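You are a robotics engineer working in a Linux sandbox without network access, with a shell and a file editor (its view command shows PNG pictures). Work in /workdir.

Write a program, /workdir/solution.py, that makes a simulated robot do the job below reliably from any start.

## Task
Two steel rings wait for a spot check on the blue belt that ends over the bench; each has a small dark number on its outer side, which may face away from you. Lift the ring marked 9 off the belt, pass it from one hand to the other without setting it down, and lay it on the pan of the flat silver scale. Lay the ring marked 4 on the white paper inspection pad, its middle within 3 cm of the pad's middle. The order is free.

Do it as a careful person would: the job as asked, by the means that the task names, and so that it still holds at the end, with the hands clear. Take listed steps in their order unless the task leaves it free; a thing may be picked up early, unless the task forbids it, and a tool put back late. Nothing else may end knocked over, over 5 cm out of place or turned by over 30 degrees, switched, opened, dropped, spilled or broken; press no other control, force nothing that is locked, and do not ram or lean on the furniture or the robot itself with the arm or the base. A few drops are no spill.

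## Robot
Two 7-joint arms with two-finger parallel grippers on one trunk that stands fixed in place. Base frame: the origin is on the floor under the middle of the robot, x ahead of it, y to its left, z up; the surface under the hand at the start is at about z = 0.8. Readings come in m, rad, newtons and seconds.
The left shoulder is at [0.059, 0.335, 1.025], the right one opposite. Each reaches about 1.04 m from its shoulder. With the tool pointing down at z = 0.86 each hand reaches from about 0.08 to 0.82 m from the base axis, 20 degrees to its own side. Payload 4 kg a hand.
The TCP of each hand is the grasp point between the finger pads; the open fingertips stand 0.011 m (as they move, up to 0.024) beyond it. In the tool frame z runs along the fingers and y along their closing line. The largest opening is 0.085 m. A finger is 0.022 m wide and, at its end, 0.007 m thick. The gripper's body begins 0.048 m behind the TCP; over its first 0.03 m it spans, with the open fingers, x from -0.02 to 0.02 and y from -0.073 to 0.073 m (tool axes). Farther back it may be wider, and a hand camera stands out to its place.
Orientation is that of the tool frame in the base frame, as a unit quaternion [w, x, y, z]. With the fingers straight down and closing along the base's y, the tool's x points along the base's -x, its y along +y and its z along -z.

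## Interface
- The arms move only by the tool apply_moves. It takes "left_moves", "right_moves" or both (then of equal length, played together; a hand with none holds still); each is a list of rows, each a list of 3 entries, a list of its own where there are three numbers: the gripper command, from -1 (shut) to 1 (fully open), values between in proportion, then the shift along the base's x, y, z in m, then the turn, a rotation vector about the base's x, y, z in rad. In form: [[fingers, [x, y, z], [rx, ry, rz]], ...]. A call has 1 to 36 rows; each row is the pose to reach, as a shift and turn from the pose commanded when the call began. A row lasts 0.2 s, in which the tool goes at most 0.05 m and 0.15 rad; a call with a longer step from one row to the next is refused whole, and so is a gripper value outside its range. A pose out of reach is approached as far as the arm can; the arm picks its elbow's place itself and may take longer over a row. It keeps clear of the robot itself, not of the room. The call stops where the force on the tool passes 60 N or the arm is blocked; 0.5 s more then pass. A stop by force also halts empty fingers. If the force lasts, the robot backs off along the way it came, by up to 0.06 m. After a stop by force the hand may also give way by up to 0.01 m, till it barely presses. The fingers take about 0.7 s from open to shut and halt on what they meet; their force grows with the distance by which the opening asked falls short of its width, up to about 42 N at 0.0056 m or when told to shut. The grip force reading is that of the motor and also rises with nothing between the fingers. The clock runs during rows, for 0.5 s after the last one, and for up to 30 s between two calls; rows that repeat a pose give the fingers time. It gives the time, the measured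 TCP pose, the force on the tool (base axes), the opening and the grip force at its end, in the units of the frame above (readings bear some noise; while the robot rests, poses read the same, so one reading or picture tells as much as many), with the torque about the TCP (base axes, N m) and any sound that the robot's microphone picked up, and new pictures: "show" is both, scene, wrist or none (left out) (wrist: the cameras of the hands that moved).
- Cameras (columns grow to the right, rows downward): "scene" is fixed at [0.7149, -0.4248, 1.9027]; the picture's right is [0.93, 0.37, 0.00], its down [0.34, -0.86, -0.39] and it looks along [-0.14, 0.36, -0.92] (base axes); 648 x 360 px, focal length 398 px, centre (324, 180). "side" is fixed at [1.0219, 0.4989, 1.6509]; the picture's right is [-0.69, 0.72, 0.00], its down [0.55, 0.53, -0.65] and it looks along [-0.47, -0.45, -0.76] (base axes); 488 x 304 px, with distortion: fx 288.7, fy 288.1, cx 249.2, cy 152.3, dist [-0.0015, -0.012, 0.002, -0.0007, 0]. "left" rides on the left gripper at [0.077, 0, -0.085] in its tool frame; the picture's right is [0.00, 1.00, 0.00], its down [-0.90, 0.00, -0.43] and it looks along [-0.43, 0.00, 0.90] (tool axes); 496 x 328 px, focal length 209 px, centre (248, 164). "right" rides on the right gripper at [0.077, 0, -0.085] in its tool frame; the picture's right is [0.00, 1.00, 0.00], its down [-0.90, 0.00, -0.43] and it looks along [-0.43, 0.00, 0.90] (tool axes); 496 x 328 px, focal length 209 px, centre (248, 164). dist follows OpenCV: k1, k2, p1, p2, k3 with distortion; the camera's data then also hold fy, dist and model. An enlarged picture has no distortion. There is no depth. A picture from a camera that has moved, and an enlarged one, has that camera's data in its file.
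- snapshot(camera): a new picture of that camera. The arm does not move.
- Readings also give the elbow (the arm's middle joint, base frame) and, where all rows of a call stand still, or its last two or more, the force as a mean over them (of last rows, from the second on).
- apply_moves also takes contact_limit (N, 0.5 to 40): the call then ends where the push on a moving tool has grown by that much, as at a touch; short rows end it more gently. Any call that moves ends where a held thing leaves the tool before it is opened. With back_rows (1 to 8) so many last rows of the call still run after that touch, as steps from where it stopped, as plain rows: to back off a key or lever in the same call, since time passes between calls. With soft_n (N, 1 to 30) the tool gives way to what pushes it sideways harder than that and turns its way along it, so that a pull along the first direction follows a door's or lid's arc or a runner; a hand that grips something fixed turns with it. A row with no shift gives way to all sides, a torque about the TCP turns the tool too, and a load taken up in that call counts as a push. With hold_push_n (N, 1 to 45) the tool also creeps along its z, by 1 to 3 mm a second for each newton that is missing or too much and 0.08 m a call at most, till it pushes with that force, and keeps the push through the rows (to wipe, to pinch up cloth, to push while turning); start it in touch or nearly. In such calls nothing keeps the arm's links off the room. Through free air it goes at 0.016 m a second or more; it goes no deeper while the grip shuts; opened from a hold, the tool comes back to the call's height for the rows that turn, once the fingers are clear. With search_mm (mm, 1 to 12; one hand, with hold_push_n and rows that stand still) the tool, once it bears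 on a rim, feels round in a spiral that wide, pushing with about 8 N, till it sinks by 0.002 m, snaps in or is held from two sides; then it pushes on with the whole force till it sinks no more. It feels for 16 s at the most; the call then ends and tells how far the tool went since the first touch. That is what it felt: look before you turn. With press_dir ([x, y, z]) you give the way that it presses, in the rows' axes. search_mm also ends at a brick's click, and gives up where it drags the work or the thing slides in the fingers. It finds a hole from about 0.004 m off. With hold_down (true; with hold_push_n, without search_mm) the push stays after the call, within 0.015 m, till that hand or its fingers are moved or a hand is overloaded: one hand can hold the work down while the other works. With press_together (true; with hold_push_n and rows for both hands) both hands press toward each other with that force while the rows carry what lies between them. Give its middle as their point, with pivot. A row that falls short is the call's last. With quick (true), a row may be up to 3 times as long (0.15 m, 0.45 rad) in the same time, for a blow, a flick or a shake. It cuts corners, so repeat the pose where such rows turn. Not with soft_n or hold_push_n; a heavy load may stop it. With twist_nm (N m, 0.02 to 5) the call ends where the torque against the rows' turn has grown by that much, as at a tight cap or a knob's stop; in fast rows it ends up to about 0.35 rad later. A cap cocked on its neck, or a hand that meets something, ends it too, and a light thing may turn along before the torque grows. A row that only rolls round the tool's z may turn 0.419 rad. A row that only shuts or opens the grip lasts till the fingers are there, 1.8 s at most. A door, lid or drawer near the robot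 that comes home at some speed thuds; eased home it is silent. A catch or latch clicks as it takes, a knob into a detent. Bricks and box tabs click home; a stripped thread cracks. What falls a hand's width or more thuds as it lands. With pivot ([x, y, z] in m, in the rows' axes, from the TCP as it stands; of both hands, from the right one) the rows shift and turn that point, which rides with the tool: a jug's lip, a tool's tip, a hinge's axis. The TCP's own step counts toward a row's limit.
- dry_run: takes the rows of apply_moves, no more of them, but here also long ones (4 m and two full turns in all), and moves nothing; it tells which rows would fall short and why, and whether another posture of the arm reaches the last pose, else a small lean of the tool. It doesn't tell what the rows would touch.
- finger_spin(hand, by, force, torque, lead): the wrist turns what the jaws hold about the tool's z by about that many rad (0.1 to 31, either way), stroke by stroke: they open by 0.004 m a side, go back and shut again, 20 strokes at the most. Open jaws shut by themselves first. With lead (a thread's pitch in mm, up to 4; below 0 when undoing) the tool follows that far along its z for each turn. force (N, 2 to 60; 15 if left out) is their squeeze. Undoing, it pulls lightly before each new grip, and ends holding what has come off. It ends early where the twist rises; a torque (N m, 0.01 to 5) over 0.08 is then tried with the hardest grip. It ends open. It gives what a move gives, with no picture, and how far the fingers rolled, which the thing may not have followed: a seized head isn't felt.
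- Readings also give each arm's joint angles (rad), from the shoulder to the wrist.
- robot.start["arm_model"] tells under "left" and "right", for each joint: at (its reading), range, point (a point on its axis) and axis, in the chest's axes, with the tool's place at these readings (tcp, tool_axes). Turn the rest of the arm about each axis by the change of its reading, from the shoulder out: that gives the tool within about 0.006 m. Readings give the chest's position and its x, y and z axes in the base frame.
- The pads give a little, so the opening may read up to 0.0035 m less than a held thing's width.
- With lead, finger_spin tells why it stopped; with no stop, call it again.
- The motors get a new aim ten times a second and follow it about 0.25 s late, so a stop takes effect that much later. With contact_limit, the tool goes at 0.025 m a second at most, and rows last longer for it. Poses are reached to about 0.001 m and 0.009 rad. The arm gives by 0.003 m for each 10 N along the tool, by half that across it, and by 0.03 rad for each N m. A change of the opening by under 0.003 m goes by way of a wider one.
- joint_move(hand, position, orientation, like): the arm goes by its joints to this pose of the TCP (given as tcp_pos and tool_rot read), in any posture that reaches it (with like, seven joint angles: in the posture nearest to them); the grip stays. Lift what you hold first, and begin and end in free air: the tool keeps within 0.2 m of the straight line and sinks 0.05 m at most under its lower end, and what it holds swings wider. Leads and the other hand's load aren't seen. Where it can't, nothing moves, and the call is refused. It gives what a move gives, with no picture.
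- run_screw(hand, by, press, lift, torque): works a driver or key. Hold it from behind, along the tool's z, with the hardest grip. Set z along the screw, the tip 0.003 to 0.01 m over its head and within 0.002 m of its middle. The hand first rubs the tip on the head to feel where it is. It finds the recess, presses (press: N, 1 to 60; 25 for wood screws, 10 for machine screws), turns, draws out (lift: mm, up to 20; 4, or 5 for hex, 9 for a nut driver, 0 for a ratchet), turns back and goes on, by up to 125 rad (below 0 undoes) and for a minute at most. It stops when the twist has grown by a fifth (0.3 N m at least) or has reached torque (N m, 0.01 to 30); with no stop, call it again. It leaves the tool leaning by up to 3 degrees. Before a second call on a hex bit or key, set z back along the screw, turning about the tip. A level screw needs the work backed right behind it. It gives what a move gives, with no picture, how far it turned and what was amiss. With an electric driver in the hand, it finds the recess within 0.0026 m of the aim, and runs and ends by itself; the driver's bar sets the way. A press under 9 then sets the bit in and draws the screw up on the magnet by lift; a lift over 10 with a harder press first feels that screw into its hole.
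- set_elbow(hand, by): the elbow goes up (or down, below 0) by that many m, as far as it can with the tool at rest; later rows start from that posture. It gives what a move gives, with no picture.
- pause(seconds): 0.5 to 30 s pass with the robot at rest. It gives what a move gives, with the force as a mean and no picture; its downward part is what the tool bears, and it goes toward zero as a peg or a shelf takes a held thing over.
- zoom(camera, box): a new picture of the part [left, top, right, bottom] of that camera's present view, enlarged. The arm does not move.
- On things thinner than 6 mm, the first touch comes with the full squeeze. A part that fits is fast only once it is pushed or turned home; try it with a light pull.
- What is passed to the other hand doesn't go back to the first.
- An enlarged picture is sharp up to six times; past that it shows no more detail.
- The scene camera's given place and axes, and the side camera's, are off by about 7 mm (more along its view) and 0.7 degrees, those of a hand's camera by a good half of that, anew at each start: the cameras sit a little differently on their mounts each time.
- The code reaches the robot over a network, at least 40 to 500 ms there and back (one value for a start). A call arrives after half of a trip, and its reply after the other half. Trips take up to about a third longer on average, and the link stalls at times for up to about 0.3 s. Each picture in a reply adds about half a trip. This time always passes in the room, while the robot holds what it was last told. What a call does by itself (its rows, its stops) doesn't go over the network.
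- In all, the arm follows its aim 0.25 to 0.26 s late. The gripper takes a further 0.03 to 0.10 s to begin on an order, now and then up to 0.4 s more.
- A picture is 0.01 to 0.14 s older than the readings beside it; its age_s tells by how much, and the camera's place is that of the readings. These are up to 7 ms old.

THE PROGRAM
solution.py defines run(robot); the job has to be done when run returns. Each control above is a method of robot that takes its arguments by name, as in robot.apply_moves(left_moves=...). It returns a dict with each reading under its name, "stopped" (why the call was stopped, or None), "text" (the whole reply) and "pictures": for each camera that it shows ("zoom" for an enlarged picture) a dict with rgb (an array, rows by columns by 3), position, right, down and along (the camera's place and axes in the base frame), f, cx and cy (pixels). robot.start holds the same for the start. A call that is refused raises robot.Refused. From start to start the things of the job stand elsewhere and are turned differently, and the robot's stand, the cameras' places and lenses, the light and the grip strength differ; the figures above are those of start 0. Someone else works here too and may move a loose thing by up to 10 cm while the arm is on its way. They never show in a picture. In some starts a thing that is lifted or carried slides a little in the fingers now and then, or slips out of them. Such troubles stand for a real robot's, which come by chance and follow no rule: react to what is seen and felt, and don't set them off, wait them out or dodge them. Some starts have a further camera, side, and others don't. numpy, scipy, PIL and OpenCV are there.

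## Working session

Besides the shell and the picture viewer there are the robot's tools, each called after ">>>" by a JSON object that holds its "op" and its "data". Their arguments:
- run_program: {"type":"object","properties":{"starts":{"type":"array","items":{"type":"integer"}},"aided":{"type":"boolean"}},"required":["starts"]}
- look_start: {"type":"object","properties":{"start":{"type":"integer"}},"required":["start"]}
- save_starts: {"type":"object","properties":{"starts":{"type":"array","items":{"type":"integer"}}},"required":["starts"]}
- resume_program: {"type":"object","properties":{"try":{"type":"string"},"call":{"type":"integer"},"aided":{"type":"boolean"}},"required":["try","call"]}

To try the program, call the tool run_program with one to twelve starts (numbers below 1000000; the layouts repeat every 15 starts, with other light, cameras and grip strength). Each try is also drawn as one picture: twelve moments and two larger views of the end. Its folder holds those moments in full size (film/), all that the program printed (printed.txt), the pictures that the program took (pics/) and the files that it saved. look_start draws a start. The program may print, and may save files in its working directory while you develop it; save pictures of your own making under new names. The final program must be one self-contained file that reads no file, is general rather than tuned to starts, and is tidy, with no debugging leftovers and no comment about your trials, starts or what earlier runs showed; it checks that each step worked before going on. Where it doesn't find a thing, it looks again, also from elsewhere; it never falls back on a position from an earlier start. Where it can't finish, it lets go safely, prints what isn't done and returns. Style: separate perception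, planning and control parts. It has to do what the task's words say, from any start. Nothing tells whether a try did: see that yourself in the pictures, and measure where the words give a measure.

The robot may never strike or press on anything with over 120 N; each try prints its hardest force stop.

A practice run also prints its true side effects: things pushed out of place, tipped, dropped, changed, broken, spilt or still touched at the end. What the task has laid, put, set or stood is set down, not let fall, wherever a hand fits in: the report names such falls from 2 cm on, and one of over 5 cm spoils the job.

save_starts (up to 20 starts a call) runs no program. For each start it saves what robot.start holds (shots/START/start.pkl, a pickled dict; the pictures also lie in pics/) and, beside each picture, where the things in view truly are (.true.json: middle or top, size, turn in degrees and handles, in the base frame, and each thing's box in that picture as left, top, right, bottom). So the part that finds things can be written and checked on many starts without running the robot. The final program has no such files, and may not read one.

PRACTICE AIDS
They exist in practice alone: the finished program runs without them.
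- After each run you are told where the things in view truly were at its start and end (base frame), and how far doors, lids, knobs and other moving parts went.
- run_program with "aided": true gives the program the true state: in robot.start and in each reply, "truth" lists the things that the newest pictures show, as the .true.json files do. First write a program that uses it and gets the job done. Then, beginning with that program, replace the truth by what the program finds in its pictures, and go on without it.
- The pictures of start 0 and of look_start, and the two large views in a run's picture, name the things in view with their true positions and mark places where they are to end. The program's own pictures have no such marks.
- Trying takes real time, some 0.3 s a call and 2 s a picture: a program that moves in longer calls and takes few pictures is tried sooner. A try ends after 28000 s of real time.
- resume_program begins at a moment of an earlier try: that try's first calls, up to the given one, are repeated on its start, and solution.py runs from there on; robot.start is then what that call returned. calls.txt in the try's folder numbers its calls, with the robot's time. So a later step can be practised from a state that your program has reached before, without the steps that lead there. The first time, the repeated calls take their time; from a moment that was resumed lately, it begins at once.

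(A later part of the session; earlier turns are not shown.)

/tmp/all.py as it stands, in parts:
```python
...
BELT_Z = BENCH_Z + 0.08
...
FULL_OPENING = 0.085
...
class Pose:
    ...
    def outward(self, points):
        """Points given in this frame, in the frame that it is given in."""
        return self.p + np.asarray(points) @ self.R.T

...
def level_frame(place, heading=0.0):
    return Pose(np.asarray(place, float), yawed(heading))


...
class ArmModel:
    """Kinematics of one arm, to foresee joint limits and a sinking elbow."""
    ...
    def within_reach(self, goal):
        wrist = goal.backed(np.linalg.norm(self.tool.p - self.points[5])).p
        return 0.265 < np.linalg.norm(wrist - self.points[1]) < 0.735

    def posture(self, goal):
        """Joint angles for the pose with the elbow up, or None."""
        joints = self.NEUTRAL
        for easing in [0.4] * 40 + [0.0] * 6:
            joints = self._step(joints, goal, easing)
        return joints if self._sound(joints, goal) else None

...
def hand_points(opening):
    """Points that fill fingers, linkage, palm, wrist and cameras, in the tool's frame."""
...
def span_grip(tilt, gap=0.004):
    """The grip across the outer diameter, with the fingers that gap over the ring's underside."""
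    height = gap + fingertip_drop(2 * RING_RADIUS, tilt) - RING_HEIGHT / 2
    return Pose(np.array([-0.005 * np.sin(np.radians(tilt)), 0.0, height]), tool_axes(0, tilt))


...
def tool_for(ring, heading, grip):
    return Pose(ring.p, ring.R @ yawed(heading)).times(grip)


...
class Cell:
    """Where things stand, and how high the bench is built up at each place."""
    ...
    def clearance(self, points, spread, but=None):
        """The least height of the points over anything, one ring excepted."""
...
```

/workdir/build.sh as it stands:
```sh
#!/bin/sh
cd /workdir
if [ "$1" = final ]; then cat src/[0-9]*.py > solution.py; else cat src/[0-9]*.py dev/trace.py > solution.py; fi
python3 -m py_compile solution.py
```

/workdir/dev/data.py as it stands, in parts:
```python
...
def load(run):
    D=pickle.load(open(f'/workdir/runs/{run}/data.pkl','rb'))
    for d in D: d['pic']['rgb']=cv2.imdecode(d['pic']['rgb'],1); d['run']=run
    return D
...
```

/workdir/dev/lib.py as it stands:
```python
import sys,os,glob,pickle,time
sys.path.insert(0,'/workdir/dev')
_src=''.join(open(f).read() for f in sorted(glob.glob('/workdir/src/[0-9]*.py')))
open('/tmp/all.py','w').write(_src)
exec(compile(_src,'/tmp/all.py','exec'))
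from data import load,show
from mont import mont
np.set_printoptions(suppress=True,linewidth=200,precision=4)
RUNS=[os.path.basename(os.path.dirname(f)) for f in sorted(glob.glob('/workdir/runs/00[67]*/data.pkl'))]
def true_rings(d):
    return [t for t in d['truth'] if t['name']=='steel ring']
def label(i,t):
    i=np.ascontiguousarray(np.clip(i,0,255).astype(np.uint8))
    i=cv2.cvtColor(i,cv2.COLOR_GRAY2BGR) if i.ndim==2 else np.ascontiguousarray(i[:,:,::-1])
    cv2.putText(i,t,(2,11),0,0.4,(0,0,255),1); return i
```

View /tmp/m99.png

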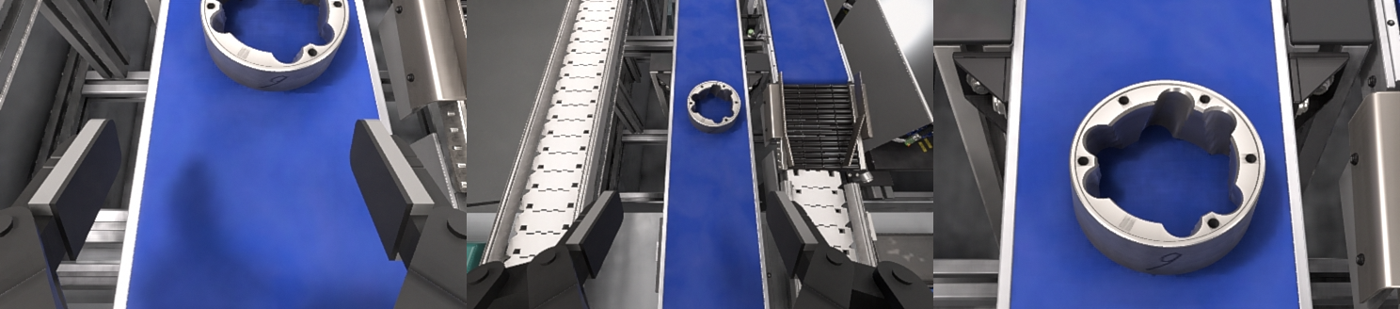

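```bash
cd /workdir && wc -l src/*; awk '/-- planning/{f=1} f{print} /def swing_to/{exit}' solution.py
```

```text
  120 src/0_head.py
   61 src/1_view.py
  145 src/2_ring.py
   61 src/3_digits.py
  100 src/4_things.py
  403 src/5_plan.py
  674 src/6_control.py
 1564 total
# ---------------------------------------------------------------- planning

def steps_between(start, poses, stride, swing):
    """Poses that lead through the given ones in steps of at most that length and angle."""
    steps = []
    for goal in poses:
        shift, rotation = start.way_to(goal)
        count = int(max(1, np.ceil(np.linalg.norm(shift) / stride), np.ceil(np.linalg.norm(rotation) / swing)))
        steps += [Pose(start.p + shift * k / count, turn(rotation * k / count) @ start.R)
                  for k in range(1, count + 1)]
        start = goal
    return steps


class ArmModel:
    """Kinematics of one arm, to foresee joint limits and a sinking elbow."""
    NEUTRAL = np.array([0.0, 0.6, 0.0, 1.6, 0.0, 0.5, 0.0])
    LIMIT_MARGIN = 0.15
    MOST_ROLL = 2.0
    MOST_LEAN_BACK = 0.1
    LIFTING_REACH = 0.89

    def __init__(self, start, side):
        model = start["arm_model"][side]
        chest = Pose(np.array(start["chest position"]), np.array(start["chest axes"]).T)
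        self.reference = np.array(model["at"])
        self.low, self.high = np.array(model["range"]).T
        self.points = chest.outward(model["point"])
        self.axes = np.array(model["axis"]) @ chest.R.T
        self.tool = chest.times(Pose(np.array(model["tcp"]), np.array(model["tool_axes"]).T))

    def _forward(self, joints):
        """The tool's pose, and a point and the direction of each joint's axis."""
        turns = Rotation.from_rotvec(self.axes * (joints - self.reference)[:, None]).as_matrix()
        link, points, axes = Pose(np.zeros(3), np.eye(3)), [], []
        for point, axis, rotation in zip(self.points, self.axes, turns):
            points.append(link.outward(point))
            axes.append(link.R @ axis)
            link = link.times(Pose(point - rotation @ point, rotation))
        return link.times(self.tool), np.array(points), np.array(axes)

    def _step(self, joints, goal, easing):
        """One least-squares step toward the goal; easing raises the elbow and centres the joints."""
        tool, points, axes = self._forward(joints)
        shift, rotation = tool.way_to(goal)
        error = np.r_[shift, 0.3 * rotation]
        jacobian = np.vstack([np.cross(axes, tool.p - points).T, 0.3 * axes.T])
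        inverse = jacobian.T @ np.linalg.inv(jacobian @ jacobian.T + 1e-4 * np.eye(6))
        wish = -0.3 * ((2 * joints - self.low - self.high) / (self.high - self.low)) ** 7
        wish[:3] += 1.5 * np.cross(axes[:3], points[3] - points[:3])[:, 2]
        change = inverse @ error + easing * (wish - inverse @ (jacobian @ wish))
        return np.clip(joints + change / max(1.0, np.abs(change).max() / 0.3), self.low, self.high)

    def _leeway(self, joints):
        return np.minimum(joints - self.low, self.high - joints)

    def _sound(self, joints, goal, margins=LIMIT_MARGIN):
        tool, points, _ = self._forward(joints)
        shift, rotation = tool.way_to(goal)
        return (np.linalg.norm(shift) < 0.003 and np.linalg.norm(rotation) < 0.02
                and np.all(self._leeway(joints) > margins)
                and np.abs(joints[[0, 2]]).max() < self.MOST_ROLL and joints[1] > -self.MOST_LEAN_BACK
                and points[3, 2] > points[1, 2] + 0.02)

    def elbow_height(self, joints):
        return self._forward(joints)[1][3, 2]

    def overreach(self, place):
        """How far a place lies beyond the distance at which the arm still lifts a ring."""
        return max(0.0, level_distance(place, self.points[0]) - self.LIFTING_REACH)

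    def within_reach(self, goal):
        wrist = goal.backed(np.linalg.norm(self.tool.p - self.points[5])).p
        return 0.265 < np.linalg.norm(wrist - self.points[1]) < 0.735

    def posture(self, goal):
        """Joint angles for the pose with the elbow up, or None."""
        joints = self.NEUTRAL
        for easing in [0.4] * 40 + [0.0] * 6:
            joints = self._step(joints, goal, easing)
        return joints if self._sound(joints, goal) else None

    def follow(self, joints, poses):
        """Joint angles after straight moves through the poses, or None where they do not get there."""
        joints = np.array(joints)
        margins = np.clip(self._leeway(joints) - 0.03, 0.02, self.LIMIT_MARGIN)
        for goal in steps_between(self._forward(joints)[0], poses, 0.03, 0.12):
            for easing in (0.0, 0.0, 0.0):
                joints = self._step(joints, goal, easing)
            if not self._sound(joints, goal, margins):
                return None
        return joints


def tip_reach(opening):
    """How far the fingertips stand beyond the TCP."""
    return 0.024 - 0.013 * (opening / FULL_OPENING) ** 2.2


def box_points(x, y, z, spacing=0.005):
    lines = [np.linspace(low, high, int((high - low) / spacing) + 2) for low, high in (x, y, z)]
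    return np.stack(np.meshgrid(*lines), -1).reshape(-1, 3)


@functools.cache
def hand_points(opening):
    """Points that fill fingers, linkage, palm, wrist and cameras, in the tool's frame."""
    tip, inner = tip_reach(opening), opening / 2
    finger = [box_points((-0.011, 0.011), (inner, inner + 0.008), (tip - 0.02, tip)),
              box_points((-0.011, 0.011), (inner, inner + 0.013), (tip - 0.04, tip - 0.02))]
    for y, z in np.linspace((inner + 0.03, tip - 0.043), (0.072, -0.068 - 0.24 * opening), 10):
        finger.append(box_points((-0.0175, 0.0175), (y - 0.02, y), (z - 0.002, z + 0.002)))
    finger = np.vstack(finger)
    wrist = [0.04 * bearing(np.arange(0.0, 360.0, 10.0)) - depth * UP for depth in np.arange(0.095, 0.3, 0.008)]
    return np.vstack([finger, finger * [1, -1, 1], *wrist,
                      box_points((-0.02, 0.02), (-0.02, 0.02), (-0.066, -0.048)),
                      box_points((-0.03, 0.03), (-0.042, 0.042), (-0.095, -0.066)),
                      box_points((-0.06, -0.03), (-0.021, 0.021), (-0.115, -0.076)),
                      box_points((0.066, 0.102), (-0.015, 0.015), (-0.114, -0.079)),
                      box_points((0.038, 0.076), (-0.046, 0.046), (-0.166, -0.14))])


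RING_POINTS = np.vstack([radius * bearing(np.arange(0.0, 360.0, 6.0)) + height * UP for radius in (0.031, 0.039)
                         for height in np.linspace(-RING_HEIGHT / 2, RING_HEIGHT / 2, 6)])


# A grip is the tool's pose in the frame of a ring's middle, for a hand that heads along that frame's x.

def fingertip_drop(opening, tilt):
    """How far the lowest corner of the fingers is under the TCP."""
    return tip_reach(opening) * np.cos(np.radians(tilt)) + FINGER_HALF_WIDTH * np.sin(np.radians(tilt))


def span_grip(tilt, gap=0.004):
    """The grip across the outer diameter, with the fingers that gap over the ring's underside."""
    height = gap + fingertip_drop(2 * RING_RADIUS, tilt) - RING_HEIGHT / 2
    return Pose(np.array([-0.005 * np.sin(np.radians(tilt)), 0.0, height]), tool_axes(0, tilt))


def wall_grip(tilt, side):
    """The grip that pinches the wall on the left (side 1) or the right (side -1) of the heading."""
    height = 0.005 + fingertip_drop(PINCH_WIDTH, tilt) - RING_HEIGHT / 2
    return Pose(np.array([-0.012 * np.sin(np.radians(tilt)), 0.033 * side, height]), tool_axes(0, tilt))


def opening_for(grip):
    """How far the fingers are open before and after this grip."""
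    return WALL_OPENING if abs(grip.p[1]) > RING_RADIUS / 2 else FULL_OPENING


def centred(grip):
    return Pose(grip.p * [1, 0, 1], grip.R)


def grips_for(ring):
    """Grips for a lying ring, best first. A flat hand leaves room for the other one to take over."""
    spans, pinches = ((53, 57), (40, 34, 28, 15)) if ring.to_pass else ((25, 35, 15, 45, 53, 57), (28, 15))
    return ([span_grip(tilt) for tilt in spans] + [wall_grip(tilt, side) for tilt in pinches for side in (-1, 1)]
            + [span_grip(tilt, 0.011) for tilt in (*spans, 25, 5, 61, 65)])


def grip_between(ring, tool):
    """The grip that a tool has on a ring."""
    grip = ring.inverse().times(tool)
    return level_frame(np.zeros(3), -tool_heading(grip)).times(grip)


def tool_for(ring, heading, grip):
    return Pose(ring.p, ring.R @ yawed(heading)).times(grip)


def approach(ring, heading, grip):
    """Tool poses for taking a lying ring: to look at it, to begin the descent, and to close the fingers."""
    over = ring.backed(-HOVER)
    return [tool_for(over, heading, centred(grip)), tool_for(over, heading, grip), tool_for(ring, heading, grip)]


def hand_with_ring(grip):
    """Points of a hand and the ring that it holds in this grip, in the tool's frame."""
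    return np.vstack([hand_points(opening_for(grip)), grip.inward(RING_POINTS)])


def headings_near(heading, most, step=10):
    """Headings within that many degrees of one, the nearest first."""
    return [heading + sign * offset for offset in range(0, most + 1, step) for sign in (-1, 1)][1:]


@dataclass(eq=False)
class Ring:
    pose: Pose
    number: int = 0
    held: bool = False
    lost: bool = False
    passed: bool = False

    @property
    def slab(self):
        return SCALE if self.number == 9 else PAD

    @property
    def to_pass(self):
        return self.number == 9 and not self.passed


class Cell:
    """Where things stand, and how high the bench is built up at each place."""
    # Range in x, range in y (both in the belt's frame) and height over the bench.
    FURNITURE = [((-0.01, 2.0), (-0.07, 0.07), 0.08),       # belt
                 ((-0.022, -0.006), (-0.072, 0.072), 0.096),  # end stop
                 ((0.014, 0.044), (0.066, 0.085), 0.105),   # light barrier
                 ((0.014, 0.044), (-0.078, -0.068), 0.105),
                 ((0.07, 2.0), (-0.25, -0.085), 0.095),     # chain conveyors, and what stands left of them
                 ((0.05, 2.0), (0.155, 1.0), 0.12),
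                 ((0.06, 0.24), (-0.51, -0.37), 0.05),      # height gauge
                 ((0.1, 0.26), (-0.53, -0.36), 0.22),
                 ((0.1, 2.0), (-1.5, -0.36), 0.15)]         # control panel and small things
    HIGHEST = BENCH_Z + 0.22
    FRONT_EDGE = -0.29

    def __init__(self):
        self.belt = None
        self.tops = {}
        self.rings = []

    def support(self, points, spread=0.0):
        """Height of furniture and slabs, each widened by the spread, under the points."""
        if self.belt is None:
            return np.full(len(points), self.HIGHEST)
        boxes = [(self.belt, *box) for box in self.FURNITURE]
        boxes += [(top, (-slab.length / 2, slab.length / 2), (-slab.width / 2, slab.width / 2), slab.height)
                  for slab, top in self.tops.items()]
        heights = np.zeros(len(points))
        for frame, (x0, x1), (y0, y1), height in boxes:
            x, y, _ = frame.inward(points).T
            inside = (x > x0 - spread) & (x < x1 + spread) & (y > y0 - spread) & (y < y1 + spread)
            heights = np.maximum(heights, height * inside)
        return BENCH_Z + heights

    def clearance(self, points, spread, but=None):
        """The least height of the points over anything, one ring excepted."""
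        heights = self.support(points, spread)
        for ring in self.rings:
            if not ring.held and ring is not but:
                over = np.linalg.norm((points - ring.pose.p)[:, :2], axis=1) < RING_RADIUS + spread
                heights[over] = np.maximum(heights[over], ring.pose.outward(RING_POINTS)[:, 2].max())
        return float((points[:, 2] - heights).min())

    def lift_needed(self, tool, body):
        """By how much a body at this pose has to rise to pass safely over what is under it."""
        return max(0.0, 0.022 - self.clearance(tool.outward(body), 0.018))

    def route(self, start, goals, body):
        """Poses from the start through the goals, arching over whatever stands between them."""
        route = []
        for goal in goals:
            steps = [start] + steps_between(start, [goal], 0.025, 0.1)
            lifts = [self.lift_needed(step, body) for step in steps]
            lifts = np.minimum(np.maximum.accumulate(lifts), np.maximum.accumulate(lifts[::-1])[::-1])
            route += [step.raised(lift) for step, lift in zip(steps, ndimage.maximum_filter1d(lifts, 3))] + [goal]
            start = goal
        return route

    def on_belt(self, place):
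        x, y, z = self.belt.inward(place)
        return x > 0 and abs(y) < BELT_WIDTH / 2 + 0.01 and z > 0

    def over_open_bench(self, place):
        """Whether a ring that fell from there would land on flat ground, clear of the edge and the other ring."""
        return (self.belt.inward(place)[0] > self.FRONT_EDGE + 0.1
                and self.support(place + RING_POINTS[::6]).max() <= BENCH_Z + SCALE.height
                and all(ring.held or level_distance(place, ring.pose.p) > 2.4 * RING_RADIUS for ring in self.rings))

    def way_round(self, start, goal):
        """Places to pass through so that a carried ring does not cross over the other one."""
        way = (goal - start) * [1, 1, 0]
        for lying in (ring.pose.p for ring in self.rings if not ring.held):
            share = (lying - start) @ way / max(way @ way, 1e-6)
            nearest = start + share * (goal - start)
            if 0 < share < 1 and level_distance(nearest, lying) < 2.4 * RING_RADIUS:
                aside = 2.8 * RING_RADIUS * np.cross(UP, way) / np.linalg.norm(way)
                sides = [np.r_[(lying + sign * aside)[:2], nearest[2]] for sign in (1, -1)]
                return sorted(filter(self.over_open_bench, sides), key=lambda side: level_distance(side, nearest))[:1]
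        return []

    def seat(self, slab):
        """Where the middle of a ring belongs on the slab."""
        ahead = PAN_OFFSET if slab is SCALE else 0.0
        return level_frame(self.tops[slab].outward([ahead, 0.0, RING_HEIGHT / 2]))

    def seats(self, slab):
        """That place and, where something tall stands close by, places a little farther from it."""
        middle = self.seat(slab)
        around = plane_grid(middle, 0.13, 0.005).reshape(-1, 3)
        ways = middle.p - around[self.support(around) > BENCH_Z + 0.04]
        if len(ways) == 0:
            return [middle]
        away = bearing(heading_of(ways[np.linalg.norm(ways, axis=1).argmin()]))
        return [middle.shifted(distance * away) for distance in (0.0, 0.008, 0.016)]

    def free_seats(self):
        """Places for a ring's middle on the bare bench between the two arms."""
        places = [np.array([self.belt.p[0] + x, y, BENCH_Z + RING_HEIGHT / 2]) for x, y in itertools.product(
            (-0.11, -0.14, -0.07, -0.18, -0.03), (0.08, 0.05, 0.11, 0.02, 0.14, -0.01, -0.04, 0.18))]
        return [level_frame(place) for place in places
                if self.over_open_bench(place) and self.clearance(place + RING_POINTS, 0.015) > -0.001]


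def hands_apart(tool_a, opening_a, tool_b, opening_b):
    """The least distance between two hands."""
    tree = cKDTree(tool_a.outward(hand_points(opening_a)))
    return float(tree.query(tool_b.outward(hand_points(opening_b)), distance_upper_bound=0.03)[0].min())


def taking_grip(grip):
    """Heading, from the giving hand's, and grip for the hand that takes a ring over; None if there is no room."""
    side = 1 if grip.p[1] > RING_RADIUS / 2 else -1
    for room, heading, tilt in itertools.product((0.008, 0.005), (130, 140, 120, 150, 160, 180), (28, 35, 42)):
        tool = tool_for(level_frame(np.zeros(3)), heading, wall_grip(tilt, side))
        if all(hands_apart(giver, opening_for(grip), taker, opening) > room for giver, taker, opening in (
                (grip, tool, WALL_OPENING), (grip, tool, PINCH_WIDTH), (grip, tool.backed(0.02), WALL_OPENING),
                (grip, tool.backed(0.05), WALL_OPENING), (grip.backed(0.02), tool, PINCH_WIDTH))):
            return heading, wall_grip(tilt, side)
    return None


# Each of the following yields, best first, pairs of a choice and the tool poses that it asks the arm to reach.
# A camera is a hand camera's view in the tool's frame, without what the hand and its load hide.

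def pick_options(cell, ring, grip, headings, room):
    """Headings at which the open hand fits round a lying ring in this grip, with that much room at its sides."""
    for heading in headings:
        poses = approach(ring.pose, heading, grip)
        if cell.clearance(poses[-1].outward(hand_points(opening_for(grip))), room, but=ring) > 0.001:
            yield heading, poses


def laying_options(cell, seat, grip, headings, but=None):
    """Headings at which a ring in this grip can be laid at the seat."""
    body = hand_with_ring(grip)
    for room, heading in itertools.product((0.015, 0.004), headings):
        tool = tool_for(seat, heading, grip)
        if cell.clearance(tool.outward(body), room, but) > -0.002:
            yield heading, [tool.raised(HOVER), tool]


def belt_exits(cell, place, grip, heading):
    """Ways along the belt's middle and over its end, so that the held ring stays over flat ground."""
    start = cell.belt.inward(place)[0]
    # Stations on the way: place along the belt, height over it, and the share of the hand's turn made there.
    halfways = [[(0.14, 0.05, 0.3)] if start > 0.17 else []]
    halfways += [[(min(start, 0.14), height, share)] for height in (0.05, 0.08) for share in (0.5, 0.8)]
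    for halfway, last in itertools.product(halfways, (np.clip(heading, -70, 70), np.copysign(70, heading), -70)):
        poses = [tool_for(level_frame(cell.belt.outward([x, 0, height])), share * last, grip)
                 for x, height, share in halfway + [(-0.07, 0.05, 1.0)]]
        yield poses, poses


def outlooks(cell, camera, grip, slab, heading):
    """Places for a held ring from which the camera sees most of the slab past it."""
    outline = slab.outline(0.01)[0]
    outline = cell.tops[slab].outward(np.column_stack([outline.real, outline.imag, np.zeros(len(outline))]))
    rated = []
    for height, back, azimuth in itertools.product((0.06, 0.1), (0.11, 0.14), headings_near(heading, 120, 20)):
        place = cell.seat(slab).raised(height).shifted(-back * bearing(azimuth))
        if cell.over_open_bench(place.p):
            in_view = camera.shows(tool_for(place, heading, grip).inward(outline)).mean()
            rated.append((min(in_view, 0.8) - 2 * height - back, place))
    for _, place in sorted(rated, key=lambda item: -item[0]):
        yield place, [tool_for(place, heading, grip)]


def passing_options(cell, grip, headings, taker):
    """Places and headings for holding a ring out such that the arm of this model can take it over."""
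    taking = taking_grip(grip)
    for heading, seat in itertools.product(headings, cell.free_seats() if taking else []):
        place = seat.raised(PASSING_HEIGHT)
        tool = tool_for(place, heading, grip)
        if (cell.clearance(tool.outward(hand_with_ring(grip)), 0.02) > 0.01
                and taker.within_reach(tool_for(place, heading + taking[0], taking[1]))):
            yield (place, heading), [tool]


def overhead_views(cell, camera, place, height, headings):
    """Poses of the empty hand in which its camera looks at a place from that height."""
    for heading, tilt in itertools.product(headings, (30, 45, 15)):
        axes = tool_axes(heading, tilt)
        sight = axes @ camera.pose.R[:, 2]
        tool = Pose(place + sight * height / sight[2] - axes @ camera.pose.p, axes)
        if cell.clearance(tool.outward(hand_points(FULL_OPENING)), 0.02) > 0.025:
            yield tool, [tool]


def side_views(cell, camera, place, azimuth):
    """Poses of the empty hand in which its camera sees a whole ring from that side."""
    for (out, up), heading, tilt in itertools.product(((0.21, 0.22), (0.15, 0.19), (0.11, 0.19)),
                                                      (0, -25, 25, -50, 50, -75), (45, 35, 55, 20, 5)):
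        axes = tool_axes(heading, tilt)
        tool = Pose(place + out * bearing(azimuth) + up * UP - axes @ camera.pose.p, axes)
        if (camera.shows(tool.inward(place + 1.15 * RING_POINTS[::7])).all()
                and cell.clearance(tool.outward(hand_points(FULL_OPENING)), 0.03) > 0.04):
            yield tool, [tool]


# ---------------------------------------------------------------- control

class Eye:
    """A fixed camera."""

    def __init__(self, robot, name):
        self.robot, self.name = robot, name
        self.first = View.of(robot.start["pictures"][name])

    def present(self):
        """The camera as it stands, with an old picture."""
        return self.first

    def _view(self, picture):
        return View.of(picture)

    def look(self):
        return self._view(self.robot.snapshot(camera=self.name)["pictures"][self.name])

    def look_at(self, point, radius):
        """An enlarged view of a ball around the point, or None if that is outside the picture."""
        view = self.present()
        if not view.shows(point):
            return None
        depth, distance = view.pose.inward(point)[2], np.linalg.norm(point - view.pose.p)
        half = view.size / 2 * np.clip(2 * view.focal * radius * distance / depth ** 2 / view.size[1], 1 / 6, 1)
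        middle = np.clip(view.pixels(point), half, view.size - half)
        box = np.r_[middle - half, middle + half].round().astype(int)
        return self._view(self.robot.zoom(camera=self.name, box=box.tolist())["pictures"]["zoom"])


class HandEye(Eye):
    """A hand's camera, whose place on the hand is found from the fingers in its picture."""

    def __init__(self, robot, hand):
        super().__init__(robot, hand.side)
        self.hand, self.mount, self.score = hand, hand.pose.inverse().times(self.first.pose), 0.0
        self.calibrate(self.first)

    def calibrate(self, view):
        offset, score = camera_offset(view, self.hand.pose)
        if score > self.score:
            self.mount, self.score = Pose(self.mount.outward(offset), self.mount.R), score

    def present(self):
        return replace(self.first, pose=self.hand.pose.times(self.mount))

    def in_tool_frame(self):
        return replace(self.first, pose=self.mount).without(self.hand.body())

    def _view(self, picture):
        view = View.of(picture)
        return replace(view, pose=Pose(self.hand.pose.outward(self.mount.p), view.pose.R))

    def look_past_hand(self):
        return self.look().without(self.hand.pose.outward(self.hand.body()))


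class Hand:
    """One arm with its gripper and camera."""
    SWING_Z = Cell.HIGHEST + 0.11

    def __init__(self, robot, side, readings, cell, rest, bench_heading):
        self.robot, self.side, self.readings, self.cell = robot, side, readings, cell
        self.rest, self.bench_heading = rest, bench_heading
        self.model = ArmModel(robot.start, side)
        self.rest_joints = self.model.posture(rest)
        self.aim, self.asked_opening = self.pose, FULL_OPENING
        self.ring = self.grip = self.held_width = None
        self.eye = HandEye(robot, self)

    def read(self, name):
        return np.array(self.readings[f"{self.side}_{name}"])

    @property
    def pose(self):
        return Pose(self.read("tcp_pos"), Rotation.from_quat(np.roll(self.read("tool_rot"), -1)).as_matrix())

    def body(self):
        """Points of the hand and what it holds, in the tool's frame."""
        points = hand_points(round(float(np.clip(self.read("width"), 0, FULL_OPENING)), 3))
        return points if self.ring is None else np.vstack([points, self.grip.inward(RING_POINTS)])

    def held_pose(self):
        ring = self.pose.times(self.grip.inverse())
        return leaning_frame(ring.p, ring.R[:, 2])

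    # Moves

    def _call(self, control, goal, **arguments):
        """Run a control that should end at the goal. Gives the reason if it did not."""
        try:
            reply = control(**arguments)
        except self.robot.Refused as refusal:
            raise Refusal(f"a move of the {self.side} hand was refused: {refusal}") from None
        self.readings.update(reply)
        shift, rotation = self.pose.way_to(goal)
        short = np.linalg.norm(shift) > 0.008 or np.linalg.norm(rotation) > 0.05
        reason = reply["stopped"] or ("it fell short" if short else None)
        self.aim = self.pose if reason else goal
        return reason

    def _play(self, steps, **options):
        fingers = 2 * self.asked_opening / FULL_OPENING - 1
        rows = [[fingers, *(part.tolist() for part in self.aim.way_to(step))] for step in steps]
        return self._call(self.robot.apply_moves, steps[-1], **{f"{self.side}_moves": rows}, **options)

    def _confirm(self, reason):
        self.check_hold()
        if reason:
            raise Failure(f"the {self.side} hand did not arrive: {reason}")

    def glide(self, poses, stride=0.04):
        """Straight moves through the poses."""
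        steps = steps_between(self.aim, poses, stride, 0.13)
        steps.append(steps[-1])
        for first in range(0, len(steps), 30):
            self._confirm(self._play(steps[first:first + 30]))

    def feel(self, shift, force=5.0):
        """A slow move that ends at a touch; tells whether it did."""
        steps = steps_between(self.aim, [self.aim.shifted(shift)], 0.04, 0.13)
        touched = self._play(steps + steps[-1:], contact_limit=force) is not None
        self.check_hold()
        return touched

    def settle(self, goal):
        """Go to a pose close by and take out the error that friction in the joints leaves."""
        self.glide([goal], stride=0.015)
        for _ in range(3):
            error = goal.p - self.pose.p
            if np.linalg.norm(error) < 0.0007:
                break
            self.glide([self.aim.shifted(error)])

    def _route(self, goals, entry=None):
        """The poses that lead through the goals from here or from an entry, or None if the arm cannot follow."""
        start, joints = entry or (self.aim, self.read("joint angles"))
        route = self.cell.route(start, goals, self.body())
        return route if self.model.follow(joints, route) is not None else None

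    def _high_over(self, pose):
        """Poses within reach at swinging height, over a pose or a little behind it."""
        high, ahead = pose.raised(max(0.0, self.SWING_Z - pose.p[2])), bearing(tool_heading(pose))
        return filter(self.model.within_reach, (high.shifted(-pull * ahead) for pull in (0, 0.1, 0.2, 0.3, -0.1)))

    def _entry(self, goals):
        """A high pose and posture from which straight moves lead through the goals, or None."""
        for pose in (self.rest, *itertools.islice(self._high_over(goals[0]), 1)):
            joints = self.rest_joints if pose is self.rest else self.model.posture(pose)
            if joints is not None and self._route(goals, (pose, joints)):
                return pose, joints
        return None

    def can_go(self, goals):
        return self._route(goals) is not None

    def choose(self, options, now=True):
        """From pairs of a choice and its poses, the first choice that the arm can do; direct ways come first."""
        options = [(choice, goals) for choice, goals in options if all(map(self.model.within_reach, goals))]
        for way, (choice, goals) in itertools.product([self._route] * now + [self._entry], options):
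            if way(goals):
                return choice
        return None

    def travel(self, *goals, onward=()):
        """Through free air and over whatever is in the way, into a posture that also serves the onward poses."""
        goals = [via.raised(self.cell.lift_needed(via, self.body())) for via in goals[:-1]] + [goals[-1]]
        chain = [*goals, *onward]
        if not self.can_go(chain):
            self.lift_elbow()
        entry = None if self.can_go(chain) else self._entry(chain)
        if entry:
            try:
                self.swing_to(*entry)
            except Refusal:
                self.swing_to(self.rest, self.rest_joints)
                self.swing_to(*entry)
        route = self._route(goals)
        if route is None:
            raise Failure(f"the {self.side} arm has no way to {goals[-1].p.round(2)}")
        self.glide(route)
        self.lift_elbow()

    def lift_elbow(self):
        best = self.model.posture(self.aim)
        sag = 0.0 if best is None else self.model.elbow_height(best) - self.read("elbow")[2]
        if sag > 0.04:
            self._call(self.robot.set_elbow, self.aim, hand=self.side, by=float(sag))
            self.check_hold()

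    def swing_to(self, pose, joints):
```

```bash
cd /workdir && ls dev; cat dev/exp.sh; cat dev/exp*.py | head -120; cat > solution.py <<'E'
import numpy as np
from scipy.spatial.transform import Rotation as Ro
def axes(h,t): return Ro.from_rotvec([0,0,np.radians(h)]).as_matrix()@Ro.from_rotvec([0,-np.radians(t),0]).as_matrix()@np.diag([1.,-1,-1])
def run(robot):
    r=robot.pause(seconds=0.5)
    print(sorted(robot.start.keys()))
    p=np.array(r['left_tcp_pos']);R=Ro.from_quat(np.roll(r['left_tool_rot'],-1)).as_matrix()
    print(p,r['left_joint angles'])
    for t in (65,70,73,76):
        rv=Ro.from_matrix(axes(0,t)@R.T).as_rotvec().tolist()
        rows=[[1,(np.array([1.0,0.336,0.95])-p).tolist(),rv]]+[[1,(np.array([x,0.336,0.903])-p).tolist(),rv] for x in (1.04,1.06,1.07,1.075,1.08,1.085,1.09,1.095,1.10)]
        print(t,robot.dry_run(left_moves=rows)['text'][:900])
E
```

```text
base.py
collect.py
cramped.py
data.py
dbg.py
e1.py
e2.py
e3.py
e4.py
exp.py
exp.sh
fits.pkl
fits.py
geom.py
io_.py
judge.py
kin.py
layouts.pkl
lib.py
mock.py
mockall.sh
mont.py
near_end.py
offs.pkl
p1.py
p2.py
plan0.py
q1.py
q2.py
q3.py
r63.py
r73.py
r73b.py
reach.py
runpics.py
slips.py
t1.py
t10.py
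t11.py
t12.py
t13.py
t14.py
t2.py
t3.py
t4.py
t5.py
t6.py
t7.py
t8.py
t9.py
tg.py
tg2.py
trace.py
views.py
#!/bin/sh
# usage: exp.sh "{1:'wall:-1:28', 2:'...'}"
cd /workdir; (cat src/[0-9]*.py dev/trace.py dev/exp.py; echo "_EXPS = $1") > solution.py; python3 -m py_compile solution.py


# ---- forced experiments (aided runs only; not part of the final program)
import json as _json, pickle as _pickle
_run0 = run
def _force_drop(job, hand, place, heading):
    job.carry(hand, place, heading)
    ring = hand.ring; ring.pose = hand.held_pose()
    _say('EXP drop at', _fmt(ring.pose))
    hand.ring = None; hand.open_to(opening_for(hand.grip) if opening_for(hand.grip) == FULL_OPENING else 0.05); hand.open_to(0.0)
    ring.held, ring.lost = False, True
    raise Failure('forced drop')
def run(robot):
    pads = [t for t in robot.start['truth'] if t['name'] == 'inspection pad'] if isinstance(robot.start['truth'], list) else None
    p = np.array(pads[0]['centre'][:2])
    k = min(_PADS, key=lambda k: np.linalg.norm(p - _PADS[k]))
    for e in _EXPS[k].split():
        print('EXP', e); e = e.split(':')
        if e[0] == 'wall':
            g0 = grips_for
            globals()['grips_for'] = lambda ring, s=int(e[1]), t=int(e[2]): [wall_grip(t, s)] + g0(ring)
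        if e[0] == 'noside':
            robot.start['pictures'].pop('side', None)
        if e[0] == 'digits':
            d0, cnt = digit_evidence, [int(e[1])]
            def de(s):
                cnt[0] -= 1
                return 0.0 if cnt[0] >= 0 else d0(s)
            globals()['digit_evidence'] = de
        if e[0] == 'shift':
            r0 = Job.read_numbers
            def rn(job, e=e, r0=r0):
                r0(job); slab = PAD if e[1] == 'pad' else SCALE; t = job.cell.tops[slab]
                job.cell.tops[slab] = Pose(t.p + [float(e[2]), float(e[3]), 0], t.R @ yawed(15))
            Job.read_numbers = rn
        if e[0] == 'drop':      # drop:ring:hand:frame:x:y:height over frame:heading
            def wrap(name, e=e, todo=[True]):
                f0 = getattr(Job, name)
                def f(job, *a):
                    hand = job.left if e[2] == 'l' else job.right
                    if todo[0] and hand.ring is not None and hand.ring.number == int(e[1]):
                        todo[0] = False; c = job.cell
                        fr = {'belt': c.belt, 'pad': c.tops[PAD], 'scale': c.tops[SCALE], 'ring': level_frame(c.rings[0].pose.p)}[e[3]]
                        if e[2] == 'r': job.left.park()
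                        if e[3] == 'belt': job.leave_belt = lambda *a: None
                        try: _force_drop(job, hand, level_frame(fr.outward([float(x) for x in e[4:7]])), float(e[7]))
                        finally: job.__dict__.pop('leave_belt', None)
                    return f0(job, *a)
                setattr(Job, name, f)
            todo = [True]
            wrap('hand_over', e, todo); wrap('lay', e, todo)
    _run0(robot)
_PADS = {1: [0.493, -0.103], 2: [0.494, 0.093], 3: [0.493, 0.014], 4: [0.454, 0.034], 5: [0.379, -0.035], 6: [0.508, 0.033], 7: [0.468, 0.114], 8: [0.426, 0.101],
         9: [0.366, -0.018], 10: [0.506, 0.045], 11: [0.495, -0.063], 12: [0.5, -0.087], 13: [0.452, 0.226], 14: [0.366, 0.033], 0: [0.37, -0.036]}
_run1 = run
def run(robot):
    pads = [t for t in robot.start['truth'] if t['name'] == 'inspection pad']
    k = min(_PADS, key=lambda k: np.linalg.norm(np.array(pads[0]['centre'][:2]) - _PADS[k]))
    if 'offseat' in _EXPS[k]:
        s0 = Cell.seats
        Cell.seats = lambda c, slab: s0(c, slab)[-1:]
    _run1(robot)
```

>>> {"op": "resume_program", "data": {"try": "025_start99", "call": 49, "aided": true}}

```text
start 99: the program ran to its end; ended at 101 s after 5 calls; force stops 0; side effects: ring was dragged, not carried; picture: runs/026_start99/film.png
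truly, at the start (base frame, m): steel ring middle [1.018, 0.356, 0.893], turned -127.0 degrees; bench scale pan top [0.408, -0.27, 0.818], turned -90.0 degrees; steel ring middle [0.846, 0.338, 0.893], turned -99.0 degrees; inspection pad middle [0.366, -0.018, 0.804], turned 34.0 degrees; height gauge lever middle [0.648, -0.143, 0.938], turned to -0.0 degrees (shut 0.0, open 60.0); bench scale middle [0.39, -0.27, 0.809], turned -90.0 degrees; gauge platen middle [0.65, -0.1, 0.838], slid to -0.0 (shut 0.0, open 0.055); height gauge middle [0.67, -0.1, 0.905], turned -90.0 degrees; bench scale tare button middle [0.304, -0.325, 0.819], slid to -0.0 (shut 0.0, open 0.002); rubber stamp middle [0.67, -0.245, 0.839], turned -90.0 degrees; height gauge zero button middle [0.735, -0.055, 0.839], slid to -0.0 (shut 0.0, open 0.004); gauge start button middle [0.775, -0.245, 0.864], slid to -0.0 (shut 0.0, open 0.004); tool drawer middle [0.403, -0.28, 0.687], slid to 0.0 (shut 0.0, open 0.36); nail brush middle [0.7, -0.36, 0.817], turned -88.0 degrees; mastering button middle [0.775, -0.3, 0.864], slid to -0.0 (shut 0.0, open 0.004)
truly, at the end (base frame, m): steel ring middle [1.103, 0.336, 0.893], turned -119.0 degrees; bench scale pan top [0.408, -0.27, 0.818], turned -90.0 degrees; steel ring middle [0.368, -0.017, 0.822], turned -178.0 degrees; inspection pad middle [0.366, -0.018, 0.804], turned 34.0 degrees; ramp roller middle [1.018, 0.159, 0.85], turned to 0.0 degrees (shut 0.0, open 360.0); ramp roller middle [1.027, 0.159, 0.851], turned to 0.0 degrees (shut 0.0, open 360.0); ramp roller middle [1.036, 0.159, 0.853], turned to 0.0 degrees (shut 0.0, open 360.0); ramp roller middle [1.046, 0.159, 0.854], turned to 0.0 degrees (shut 0.0, open 360.0); ramp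 roller middle [1.055, 0.159, 0.856], turned to 0.0 degrees (shut 0.0, open 360.0); ramp roller middle [1.064, 0.159, 0.858], turned to 0.0 degrees (shut 0.0, open 360.0); ramp roller middle [1.073, 0.159, 0.859], turned to 0.0 degrees (shut 0.0, open 360.0); ramp roller middle [1.083, 0.159, 0.861], turned to 0.0 degrees (shut 0.0, open 360.0); ramp roller middle [1.092, 0.159, 0.862], turned to 0.0 degrees (shut 0.0, open 360.0); ramp roller middle [1.101, 0.159, 0.864], turned to 0.0 degrees (shut 0.0, open 360.0); ramp roller middle [1.11, 0.159, 0.866], turned to 0.0 degrees (shut 0.0, open 360.0); ramp roller middle [1.12, 0.159, 0.867], turned to 0.0 degrees (shut 0.0, open 360.0)
truly, parts that move: height gauge lever turns from 0 (shut) to 60 (open) degrees: -0 at the start, -0 to -0 on the way, -0 at the end; gauge platen slides from 0 (shut) to 55 (open) mm: -0 at the start, -0 to -0 on the way, -0 at the end; bench scale tare button slides from 0 (shut) to 2 (open) mm: -0 at the start, -0 to -0 on the way, -0 at the end; height gauge zero button slides from 0 (shut) to 4 (open) mm: -0 at the start, -0 to -0 on the way, -0 at the end; gauge start button slides from 0 (shut) to 4 (open) mm: -0 at the start, -0 to -0 on the way, -0 at the end; tool drawer slides from 0 (shut) to 360 (open) mm: 0 at the start, 0 to 0 on the way, 0 at the end; mastering button slides from 0 (shut) to 4 (open) mm: -0 at the start, -0 to -0 on the way, -0 at the end; air valve turns from 0 (shut) to 90 (open) degrees: 0 at the start, 0 to 0 on the way, 0 at the end
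['3.69 times; it has an f, cx and cy of its own', 'arm_model', 'chest axes', 'chest position', 'left_elbow', 'left_force', 'left_grasp_force', 'left_joint angles', 'left_moment', 'left_tcp_pos', 'left_tool_rot', 'left_width', 'pictures', 'right_elbow', 'right_force', 'right_grasp_force', 'right_joint angles', 'right_moment', 'right_tcp_pos', 'right_tool_rot', 'right_width', 'stopped', 'text', 'time', 'truth']
[0.934  0.3597 1.0469] [0.052, 0.946, 0.339, 0.661, -0.424, 0.784, 0.218]
65 left hand would fall short: row 6, 7, 8, 9, 10 (row 6: joint 4 at its end (1 is at the shoulder); short by 0.005 m and 0.0 rad; no clear posture reaches the last pose from here)
70 left hand would fall short: row 8, 9, 10 (row 8: joint 4 at its end (1 is at the shoulder); short by 0.004 m and 0.0 rad; no clear posture reaches the last pose from here)
73 left hand would fall short: row 9, 10 (row 9: joint 4 at its end (1 is at the shoulder); short by 0.005 m and 0.0 rad; no clear posture reaches the last pose from here)
76 left hand would fall short: row 10 (row 10: joint 4 at its end (1 is at the shoulder); short by 0.006 m and 0.0 rad; no clear posture reaches the last pose from here)
```

```bash
cd /workdir && ./build.sh final && cat dev/mock.py | head -150; cat dev/mockall.sh; cat dev/reach.py | head -30; python - <<'E'
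import sys,pickle,glob; sys.path.insert(0,'/workdir')
from solution import *
st=pickle.load(open(sorted(glob.glob('/workdir/shots/*/start.pkl'))[0],'rb'))
m=ArmModel(st,'left'); print(m.low.round(2),m.high.round(2),m.points[0],m.points[1])
cell=Cell(); cell.belt=level_frame([0.51,0.34,BELT_Z])
for tilt,gap in ((65,.011),(67,.013),(68,.014),(69,.016),(70,.017),(71,0.018),(72,.02)):
    g=span_grip(tilt,gap)
    best=None
    for x in np.arange(1.05,1.11,0.001):
        t=tool_for(level_frame([x,0.336,0.893]),0,g)
        j=m.posture(t)
        if m.within_reach(t) and j is not None: best=(round(x,3),t.p.round(4),j.round(2))
    print(tilt,gap,best,'clear',round(cell.clearance(t.outward(hand_points(FULL_OPENING)),0.002),4))
E
```

```text
"""Kinematic stand-in for the robot, with perfect perception, to test planning."""
from lib import *
import lib, io, contextlib
L={l[0]:l for l in pickle.load(open('/workdir/dev/layouts.pkl','rb'))}
lib.camera_offset=lambda v,t:(np.zeros(3),1.0)
lib.slab_has_left=lambda *a:False
class Mock:
    class Refused(Exception): pass
    def __init__(s,n,rng,move=0.0,drop=None):
        s.start=pickle.load(open(f'/workdir/shots/{n}/start.pkl','rb')); l=L[n%15]; s.rng=rng
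        s.m={k:ArmModel(s.start,k) for k in('left','right')}
        for m in s.m.values(): m.LIMIT_MARGIN=0.03; m.MOST_ROLL=2.3; m.MOST_LEAN_BACK=0.4
        s.q={k:np.array(s.start[k+'_joint angles']) for k in s.m}; s.w={k:0.085 for k in s.m}
        s.cell=Cell(); s.cell.belt=level_frame([*l[1][:2],BELT_Z])
        s.cell.tops={PAD:level_frame([*l[3][:2],0.809],l[4]),SCALE:level_frame([l[1][0]-0.132,l[1][1]-0.61,0.818],0)}
        s.rings=[level_frame([*r[:2],0.893]) for r in l[2]]
        if move:
            for slab in (PAD,SCALE):
                for _ in range(50):
                    t=s.cell.tops[slab].shifted(move*rng.uniform(0.3,1)*bearing(rng.uniform(0,360))); t=Pose(t.p,t.R@yawed(rng.uniform(-20,20)))
                    o=slab.outline(0.01)[0]; o=t.outward(np.c_[o.real,o.imag,0*o.real])
                    c=Cell(); c.belt=s.cell.belt; c.tops={k:v for k,v in s.cell.tops.items() if k is not slab}
                    if c.support(o).max()<0.801 and c.belt.inward(o)[:,0].min()>-0.29: s.cell.tops[slab]=t; break
            for k in (0,1):
                for _ in range(50):
                    r=s.rings[k].shifted(np.array([rng.uniform(-move,move),rng.uniform(-.03,.03),0])); b=s.cell.belt.inward(r.p)
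                    if b[0]>0.04 and abs(b[1])<0.025 and r.p[0]<1.02 and abs(r.p[0]-s.rings[1-k].p[0])>0.085 and (r.p[0]<s.rings[1].p[0] if k==0 else r.p[0]>s.rings[0].p[0]): s.rings[k]=r; break
        s.hold={}; s.notes=[]; s.path=[]; s.carried=0; s.drop=drop; s.rows=0; s.gentle=True
    def pose(s,k): return s.m[k]._forward(s.q[k])[0]
    def reply(s,stopped=None):
        r={'stopped':stopped}
        for k in s.m:
            p,pts,_=s.m[k]._forward(s.q[k])
            r.update({k+'_tcp_pos':p.p,k+'_tool_rot':np.roll(Rotation.from_matrix(p.R).as_quat(),1),k+'_joint angles':s.q[k],k+'_width':s.w[k],k+'_elbow':pts[3]})
        return r
    def land(s,i):
        p=s.rings[i].p
        if s.cell.belt.inward(p)[0]>-0.01 and abs(s.cell.belt.inward(p)[1])<0.06 and not s.gentle: p=s.cell.belt.outward([max(0.033,s.cell.belt.inward(p)[0]),s.rng.uniform(-0.022,0.022),0])
        elif not s.gentle: p=p+s.rng.uniform(0,0.05)*bearing(s.rng.uniform(0,360))
        for _ in range(200):
            h=s.cell.support(p+RING_POINTS[:60]*0+0.04*bearing(np.arange(0,360,6.)))
            if h.max()-h.min()<0.012 and level_distance(p,s.rings[1-i].p)>0.08: break
            p=p+0.01*bearing(s.rng.uniform(0,360))
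        s.rings[i]=level_frame([*p[:2],h.max()+0.013])
    def apply_moves(s,left_moves=None,right_moves=None,contact_limit=None):
        k='left' if left_moves else 'right'; rows=left_moves or right_moves; p0=s.pose(k); s.rows+=len(rows)
        want=(rows[0][0]+1)/2*0.085
        if want>0.005:
            if k in s.hold:
                i=s.hold.pop(k)[0]
                if not s.hold: s.land(i)
            s.w[k]=want
        elif s.w[k]>0.005 and k not in s.hold:
            i=int(np.argmin([np.linalg.norm(r.p-p0.p) for r in s.rings]))
            if np.linalg.norm(s.rings[i].p-p0.p)<0.05: s.hold[k]=(i,p0.inverse().times(s.rings[i])); s.w[k]=0.08 if s.w[k]>0.06 else 0.0135; s.notes+=['wall pick']*(s.w[k]<0.05 and len(s.hold)==1)
            else: s.w[k]=0
        prev=p0
        for _,sh,rv in rows:
            goal=Pose(p0.p+sh,turn(rv)@p0.R)
            for g in steps_between(prev,[goal],0.003 if contact_limit else 0.025,0.1):
                for _ in range(3): s.q[k]=s.m[k]._step(s.q[k],g,0.0)
                if not s.m[k]._sound(s.q[k],g,0.015): s.notes.append(f'unsound {k} {g.p.round(2)}'); return s.reply('unsound')
                if k in s.hold:
                    i,rel=s.hold[k]; new=s.pose(k).times(rel); s.carried+=np.linalg.norm(new.p-s.rings[i].p); s.rings[i]=new
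                    s.path.append((*new.p,level_distance(new.p,s.rings[1-i].p)))
                    if contact_limit and len(s.hold)==1 and sh[2]<0 and new.p[2]-0.013<=s.cell.support(new.p[None])[0]+0.0005: return s.reply('touch')
                    if s.drop is not None and s.carried>s.drop and len(s.hold)==1:
                        s.drop=None; s.hold.pop(k); s.w[k]=0; s.gentle=False; s.land(i); s.gentle=True; s.notes.append(f'drop {k} {s.cell.belt.inward(s.rings[i].p).round(2)}'); return s.reply('left the tool')
            prev=goal
        return s.reply()
    def joint_move(s,hand,position,orientation,like):
        if hand in s.hold: s.notes.append('SWING WITH RING')
        elif s.rows: s.notes.append('swing '+hand)
        s.q[hand]=np.array(like); return s.reply()
    def set_elbow(s,hand,by):
        g=s.pose(hand)
        for e in [0.4]*30+[0]*6: s.q[hand]=s.m[hand]._step(s.q[hand],g,e)
        return s.reply()
class MJob(Job):
    def __init__(s,r): Job.__init__(s,r); s.r=r
    def prepare(s):
        for h in (s.right,s.left):
            s.r.q[h.side]=h.rest_joints; h.readings.update(s.r.reply()); h.aim=h.rest
    def survey_belt(s): s.cell.belt=s.r.cell.belt; s.cell.rings=[Ring(p) for p in s.r.rings]
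    def search_slab(s,slab): s.cell.tops[slab]=s.r.cell.tops[slab].shifted(0.015*bearing(s.r.rng.uniform(0,360)))
    def spot_slab(s,slab,view,near=None):
        t=s.r.cell.tops[slab]; o=slab.outline(0.01)[0]; share=view.shows(t.outward(np.c_[o.real,o.imag,0*o.real])).mean()
        if share<0.6: s.r.notes.append(f'{slab.name} seen {share:.2f}')
        s.cell.tops[slab]=t; return True
    def read_numbers(s): s.cell.rings[0].number,s.cell.rings[1].number=s.order
    def rings_in_view(s,eye,near,reach,known,wanted): return [p for p in s.r.rings if all(level_distance(p.p,k.p)>0.03 for k in known)][:1]
    def see_again(s,hand,ring): ring.pose=s.r.rings[s.cell.rings.index(ring)]; return 0
Hand.look_at_load=lambda s:s.check_hold()
Eye.look=lambda s:s.present()
def trial(n,seed,move=0.0,drop=None,order=(4,9)):
    r=Mock(n,np.random.default_rng(seed),move,drop); j=MJob(r); j.order=order; out=io.StringIO(); t=time.time()
    with contextlib.redirect_stdout(out):
        try: j.work(); j.left.park(); j.right.park()
        except Failure as e: print('STOP',e)
    P=np.array(r.path)
    print(n,seed,'OK ' if j.done=={4,9} else 'FAIL',f'carried {r.carried:.2f} rows {r.rows} edge {P[:,0].min()-r.cell.belt.p[0]+0.29:.2f} zmax {P[:,2].max():.2f} apart {P[:,3].min():.2f} {time.time()-t:.0f}s',r.notes[:6],out.getvalue().replace('\n',' ')[:300],flush=True)
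    return r,j
if __name__=='__main__':
    mode=sys.argv[1]; a,b=map(int,sys.argv[2:4])
    for k in range(a,b):
        rng=np.random.default_rng(k+1000)
        trial(k%15,k,0.1*('m' in mode),rng.uniform(0,2.2) if 'd' in mode else None,(9,4) if 'o' in mode else (4,9))
#!/bin/sh
# usage: mockall.sh "n 0 15" "d 0 45" ... ; two at a time
cd /workdir/dev; export OMP_NUM_THREADS=1; rm -f /tmp/mk_*.txt
printf '%s\n' "$@" | xargs -P 2 -I{} sh -c 'python3 mock.py {} > "/tmp/mk_{}.txt" 2>&1'
for f in /tmp/mk_*.txt; do echo "# $f $(wc -l < "$f") cases, longest $(grep -oE ' [0-9]+s ' "$f" | sort -n | tail -1)"; sed 's/Ring .: it slipped out of the [a-z]* hand.//' "$f" | grep -E "FAIL|SWING|unsound|Ring|Error|wall|File" | cut -c1-300; done
from mock import *
r=Mock(9,np.random.default_rng(0)); j=MJob(r); j.prepare(); j.survey_belt(); j.cell.rings=j.cell.rings[1:]; ring=j.cell.rings[0]; m=j.left.model
print('tool len',np.linalg.norm(m.tool.p-m.points[5]),'upper',np.linalg.norm(m.points[3]-m.points[1]),'fore',np.linalg.norm(m.points[5]-m.points[3]),m.points[1])
for tilt,gap in ((53,.004),(57,.004),(57,.011),(60,.004),(62,.008),(65,.011),(68,.013),(72,.015)):
    g=span_grip(tilt,gap); best=None
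    for x in np.arange(1.0,1.12,0.004):
        ring.pose=level_frame([x,0.34,0.893])
        if j.left.choose(pick_options(j.cell,ring,g,[0],0.002)) is not None: best=x
    t=tool_for(ring.pose,0,g)
    print(tilt,gap,best,'clear',round(j.cell.clearance(t.outward(hand_points(0.085))[t.inward(t.outward(hand_points(0.085)))[:,2]<-0.04],0.002,but=ring),4),g.p.round(4),taking_grip(g) is not None)
[-3.05 -2.2  -3.05  0.03 -3.05 -2.04 -3.05] [3.05 2.2  3.05 2.53 3.05 2.04 3.05] [0.060066 0.329988 0.8964  ] [0.05866704 0.33518828 1.0248    ]
65 0.011 (np.float64(1.077), array([1.0725, 0.336 , 0.9063]), array([-0.01,  1.47,  0.05,  0.19, -0.09,  0.35,  0.05])) clear 0.004
67 0.013 (np.float64(1.081), array([1.0764, 0.336 , 0.9081]), array([-0.01,  1.48,  0.04,  0.2 , -0.09,  0.29,  0.05])) clear 0.0025
68 0.014 (np.float64(1.083), array([1.0784, 0.336 , 0.9089]), array([-0.01,  1.48,  0.03,  0.2 , -0.08,  0.27,  0.05])) clear 0.0018
69 0.016 (np.float64(1.085), array([1.0803, 0.336 , 0.9108]), array([-0.01,  1.49,  0.03,  0.2 , -0.08,  0.25,  0.06])) clear 0.002
70 0.017 (np.float64(1.087), array([1.0823, 0.336 , 0.9117]), array([-0.01,  1.49,  0.02,  0.2 , -0.08,  0.22,  0.06])) clear 0.0013
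71 0.018 (np.float64(1.089), array([1.0843, 0.336 , 0.9125]), array([-0.01,  1.5 ,  0.02,  0.19, -0.08,  0.21,  0.06])) clear 0.0005
72 0.02 (np.float64(1.091), array([1.0862, 0.336 , 0.9144]), array([-0.01,  1.51,  0.01,  0.19, -0.07,  0.19,  0.06])) clear 0.0008
```

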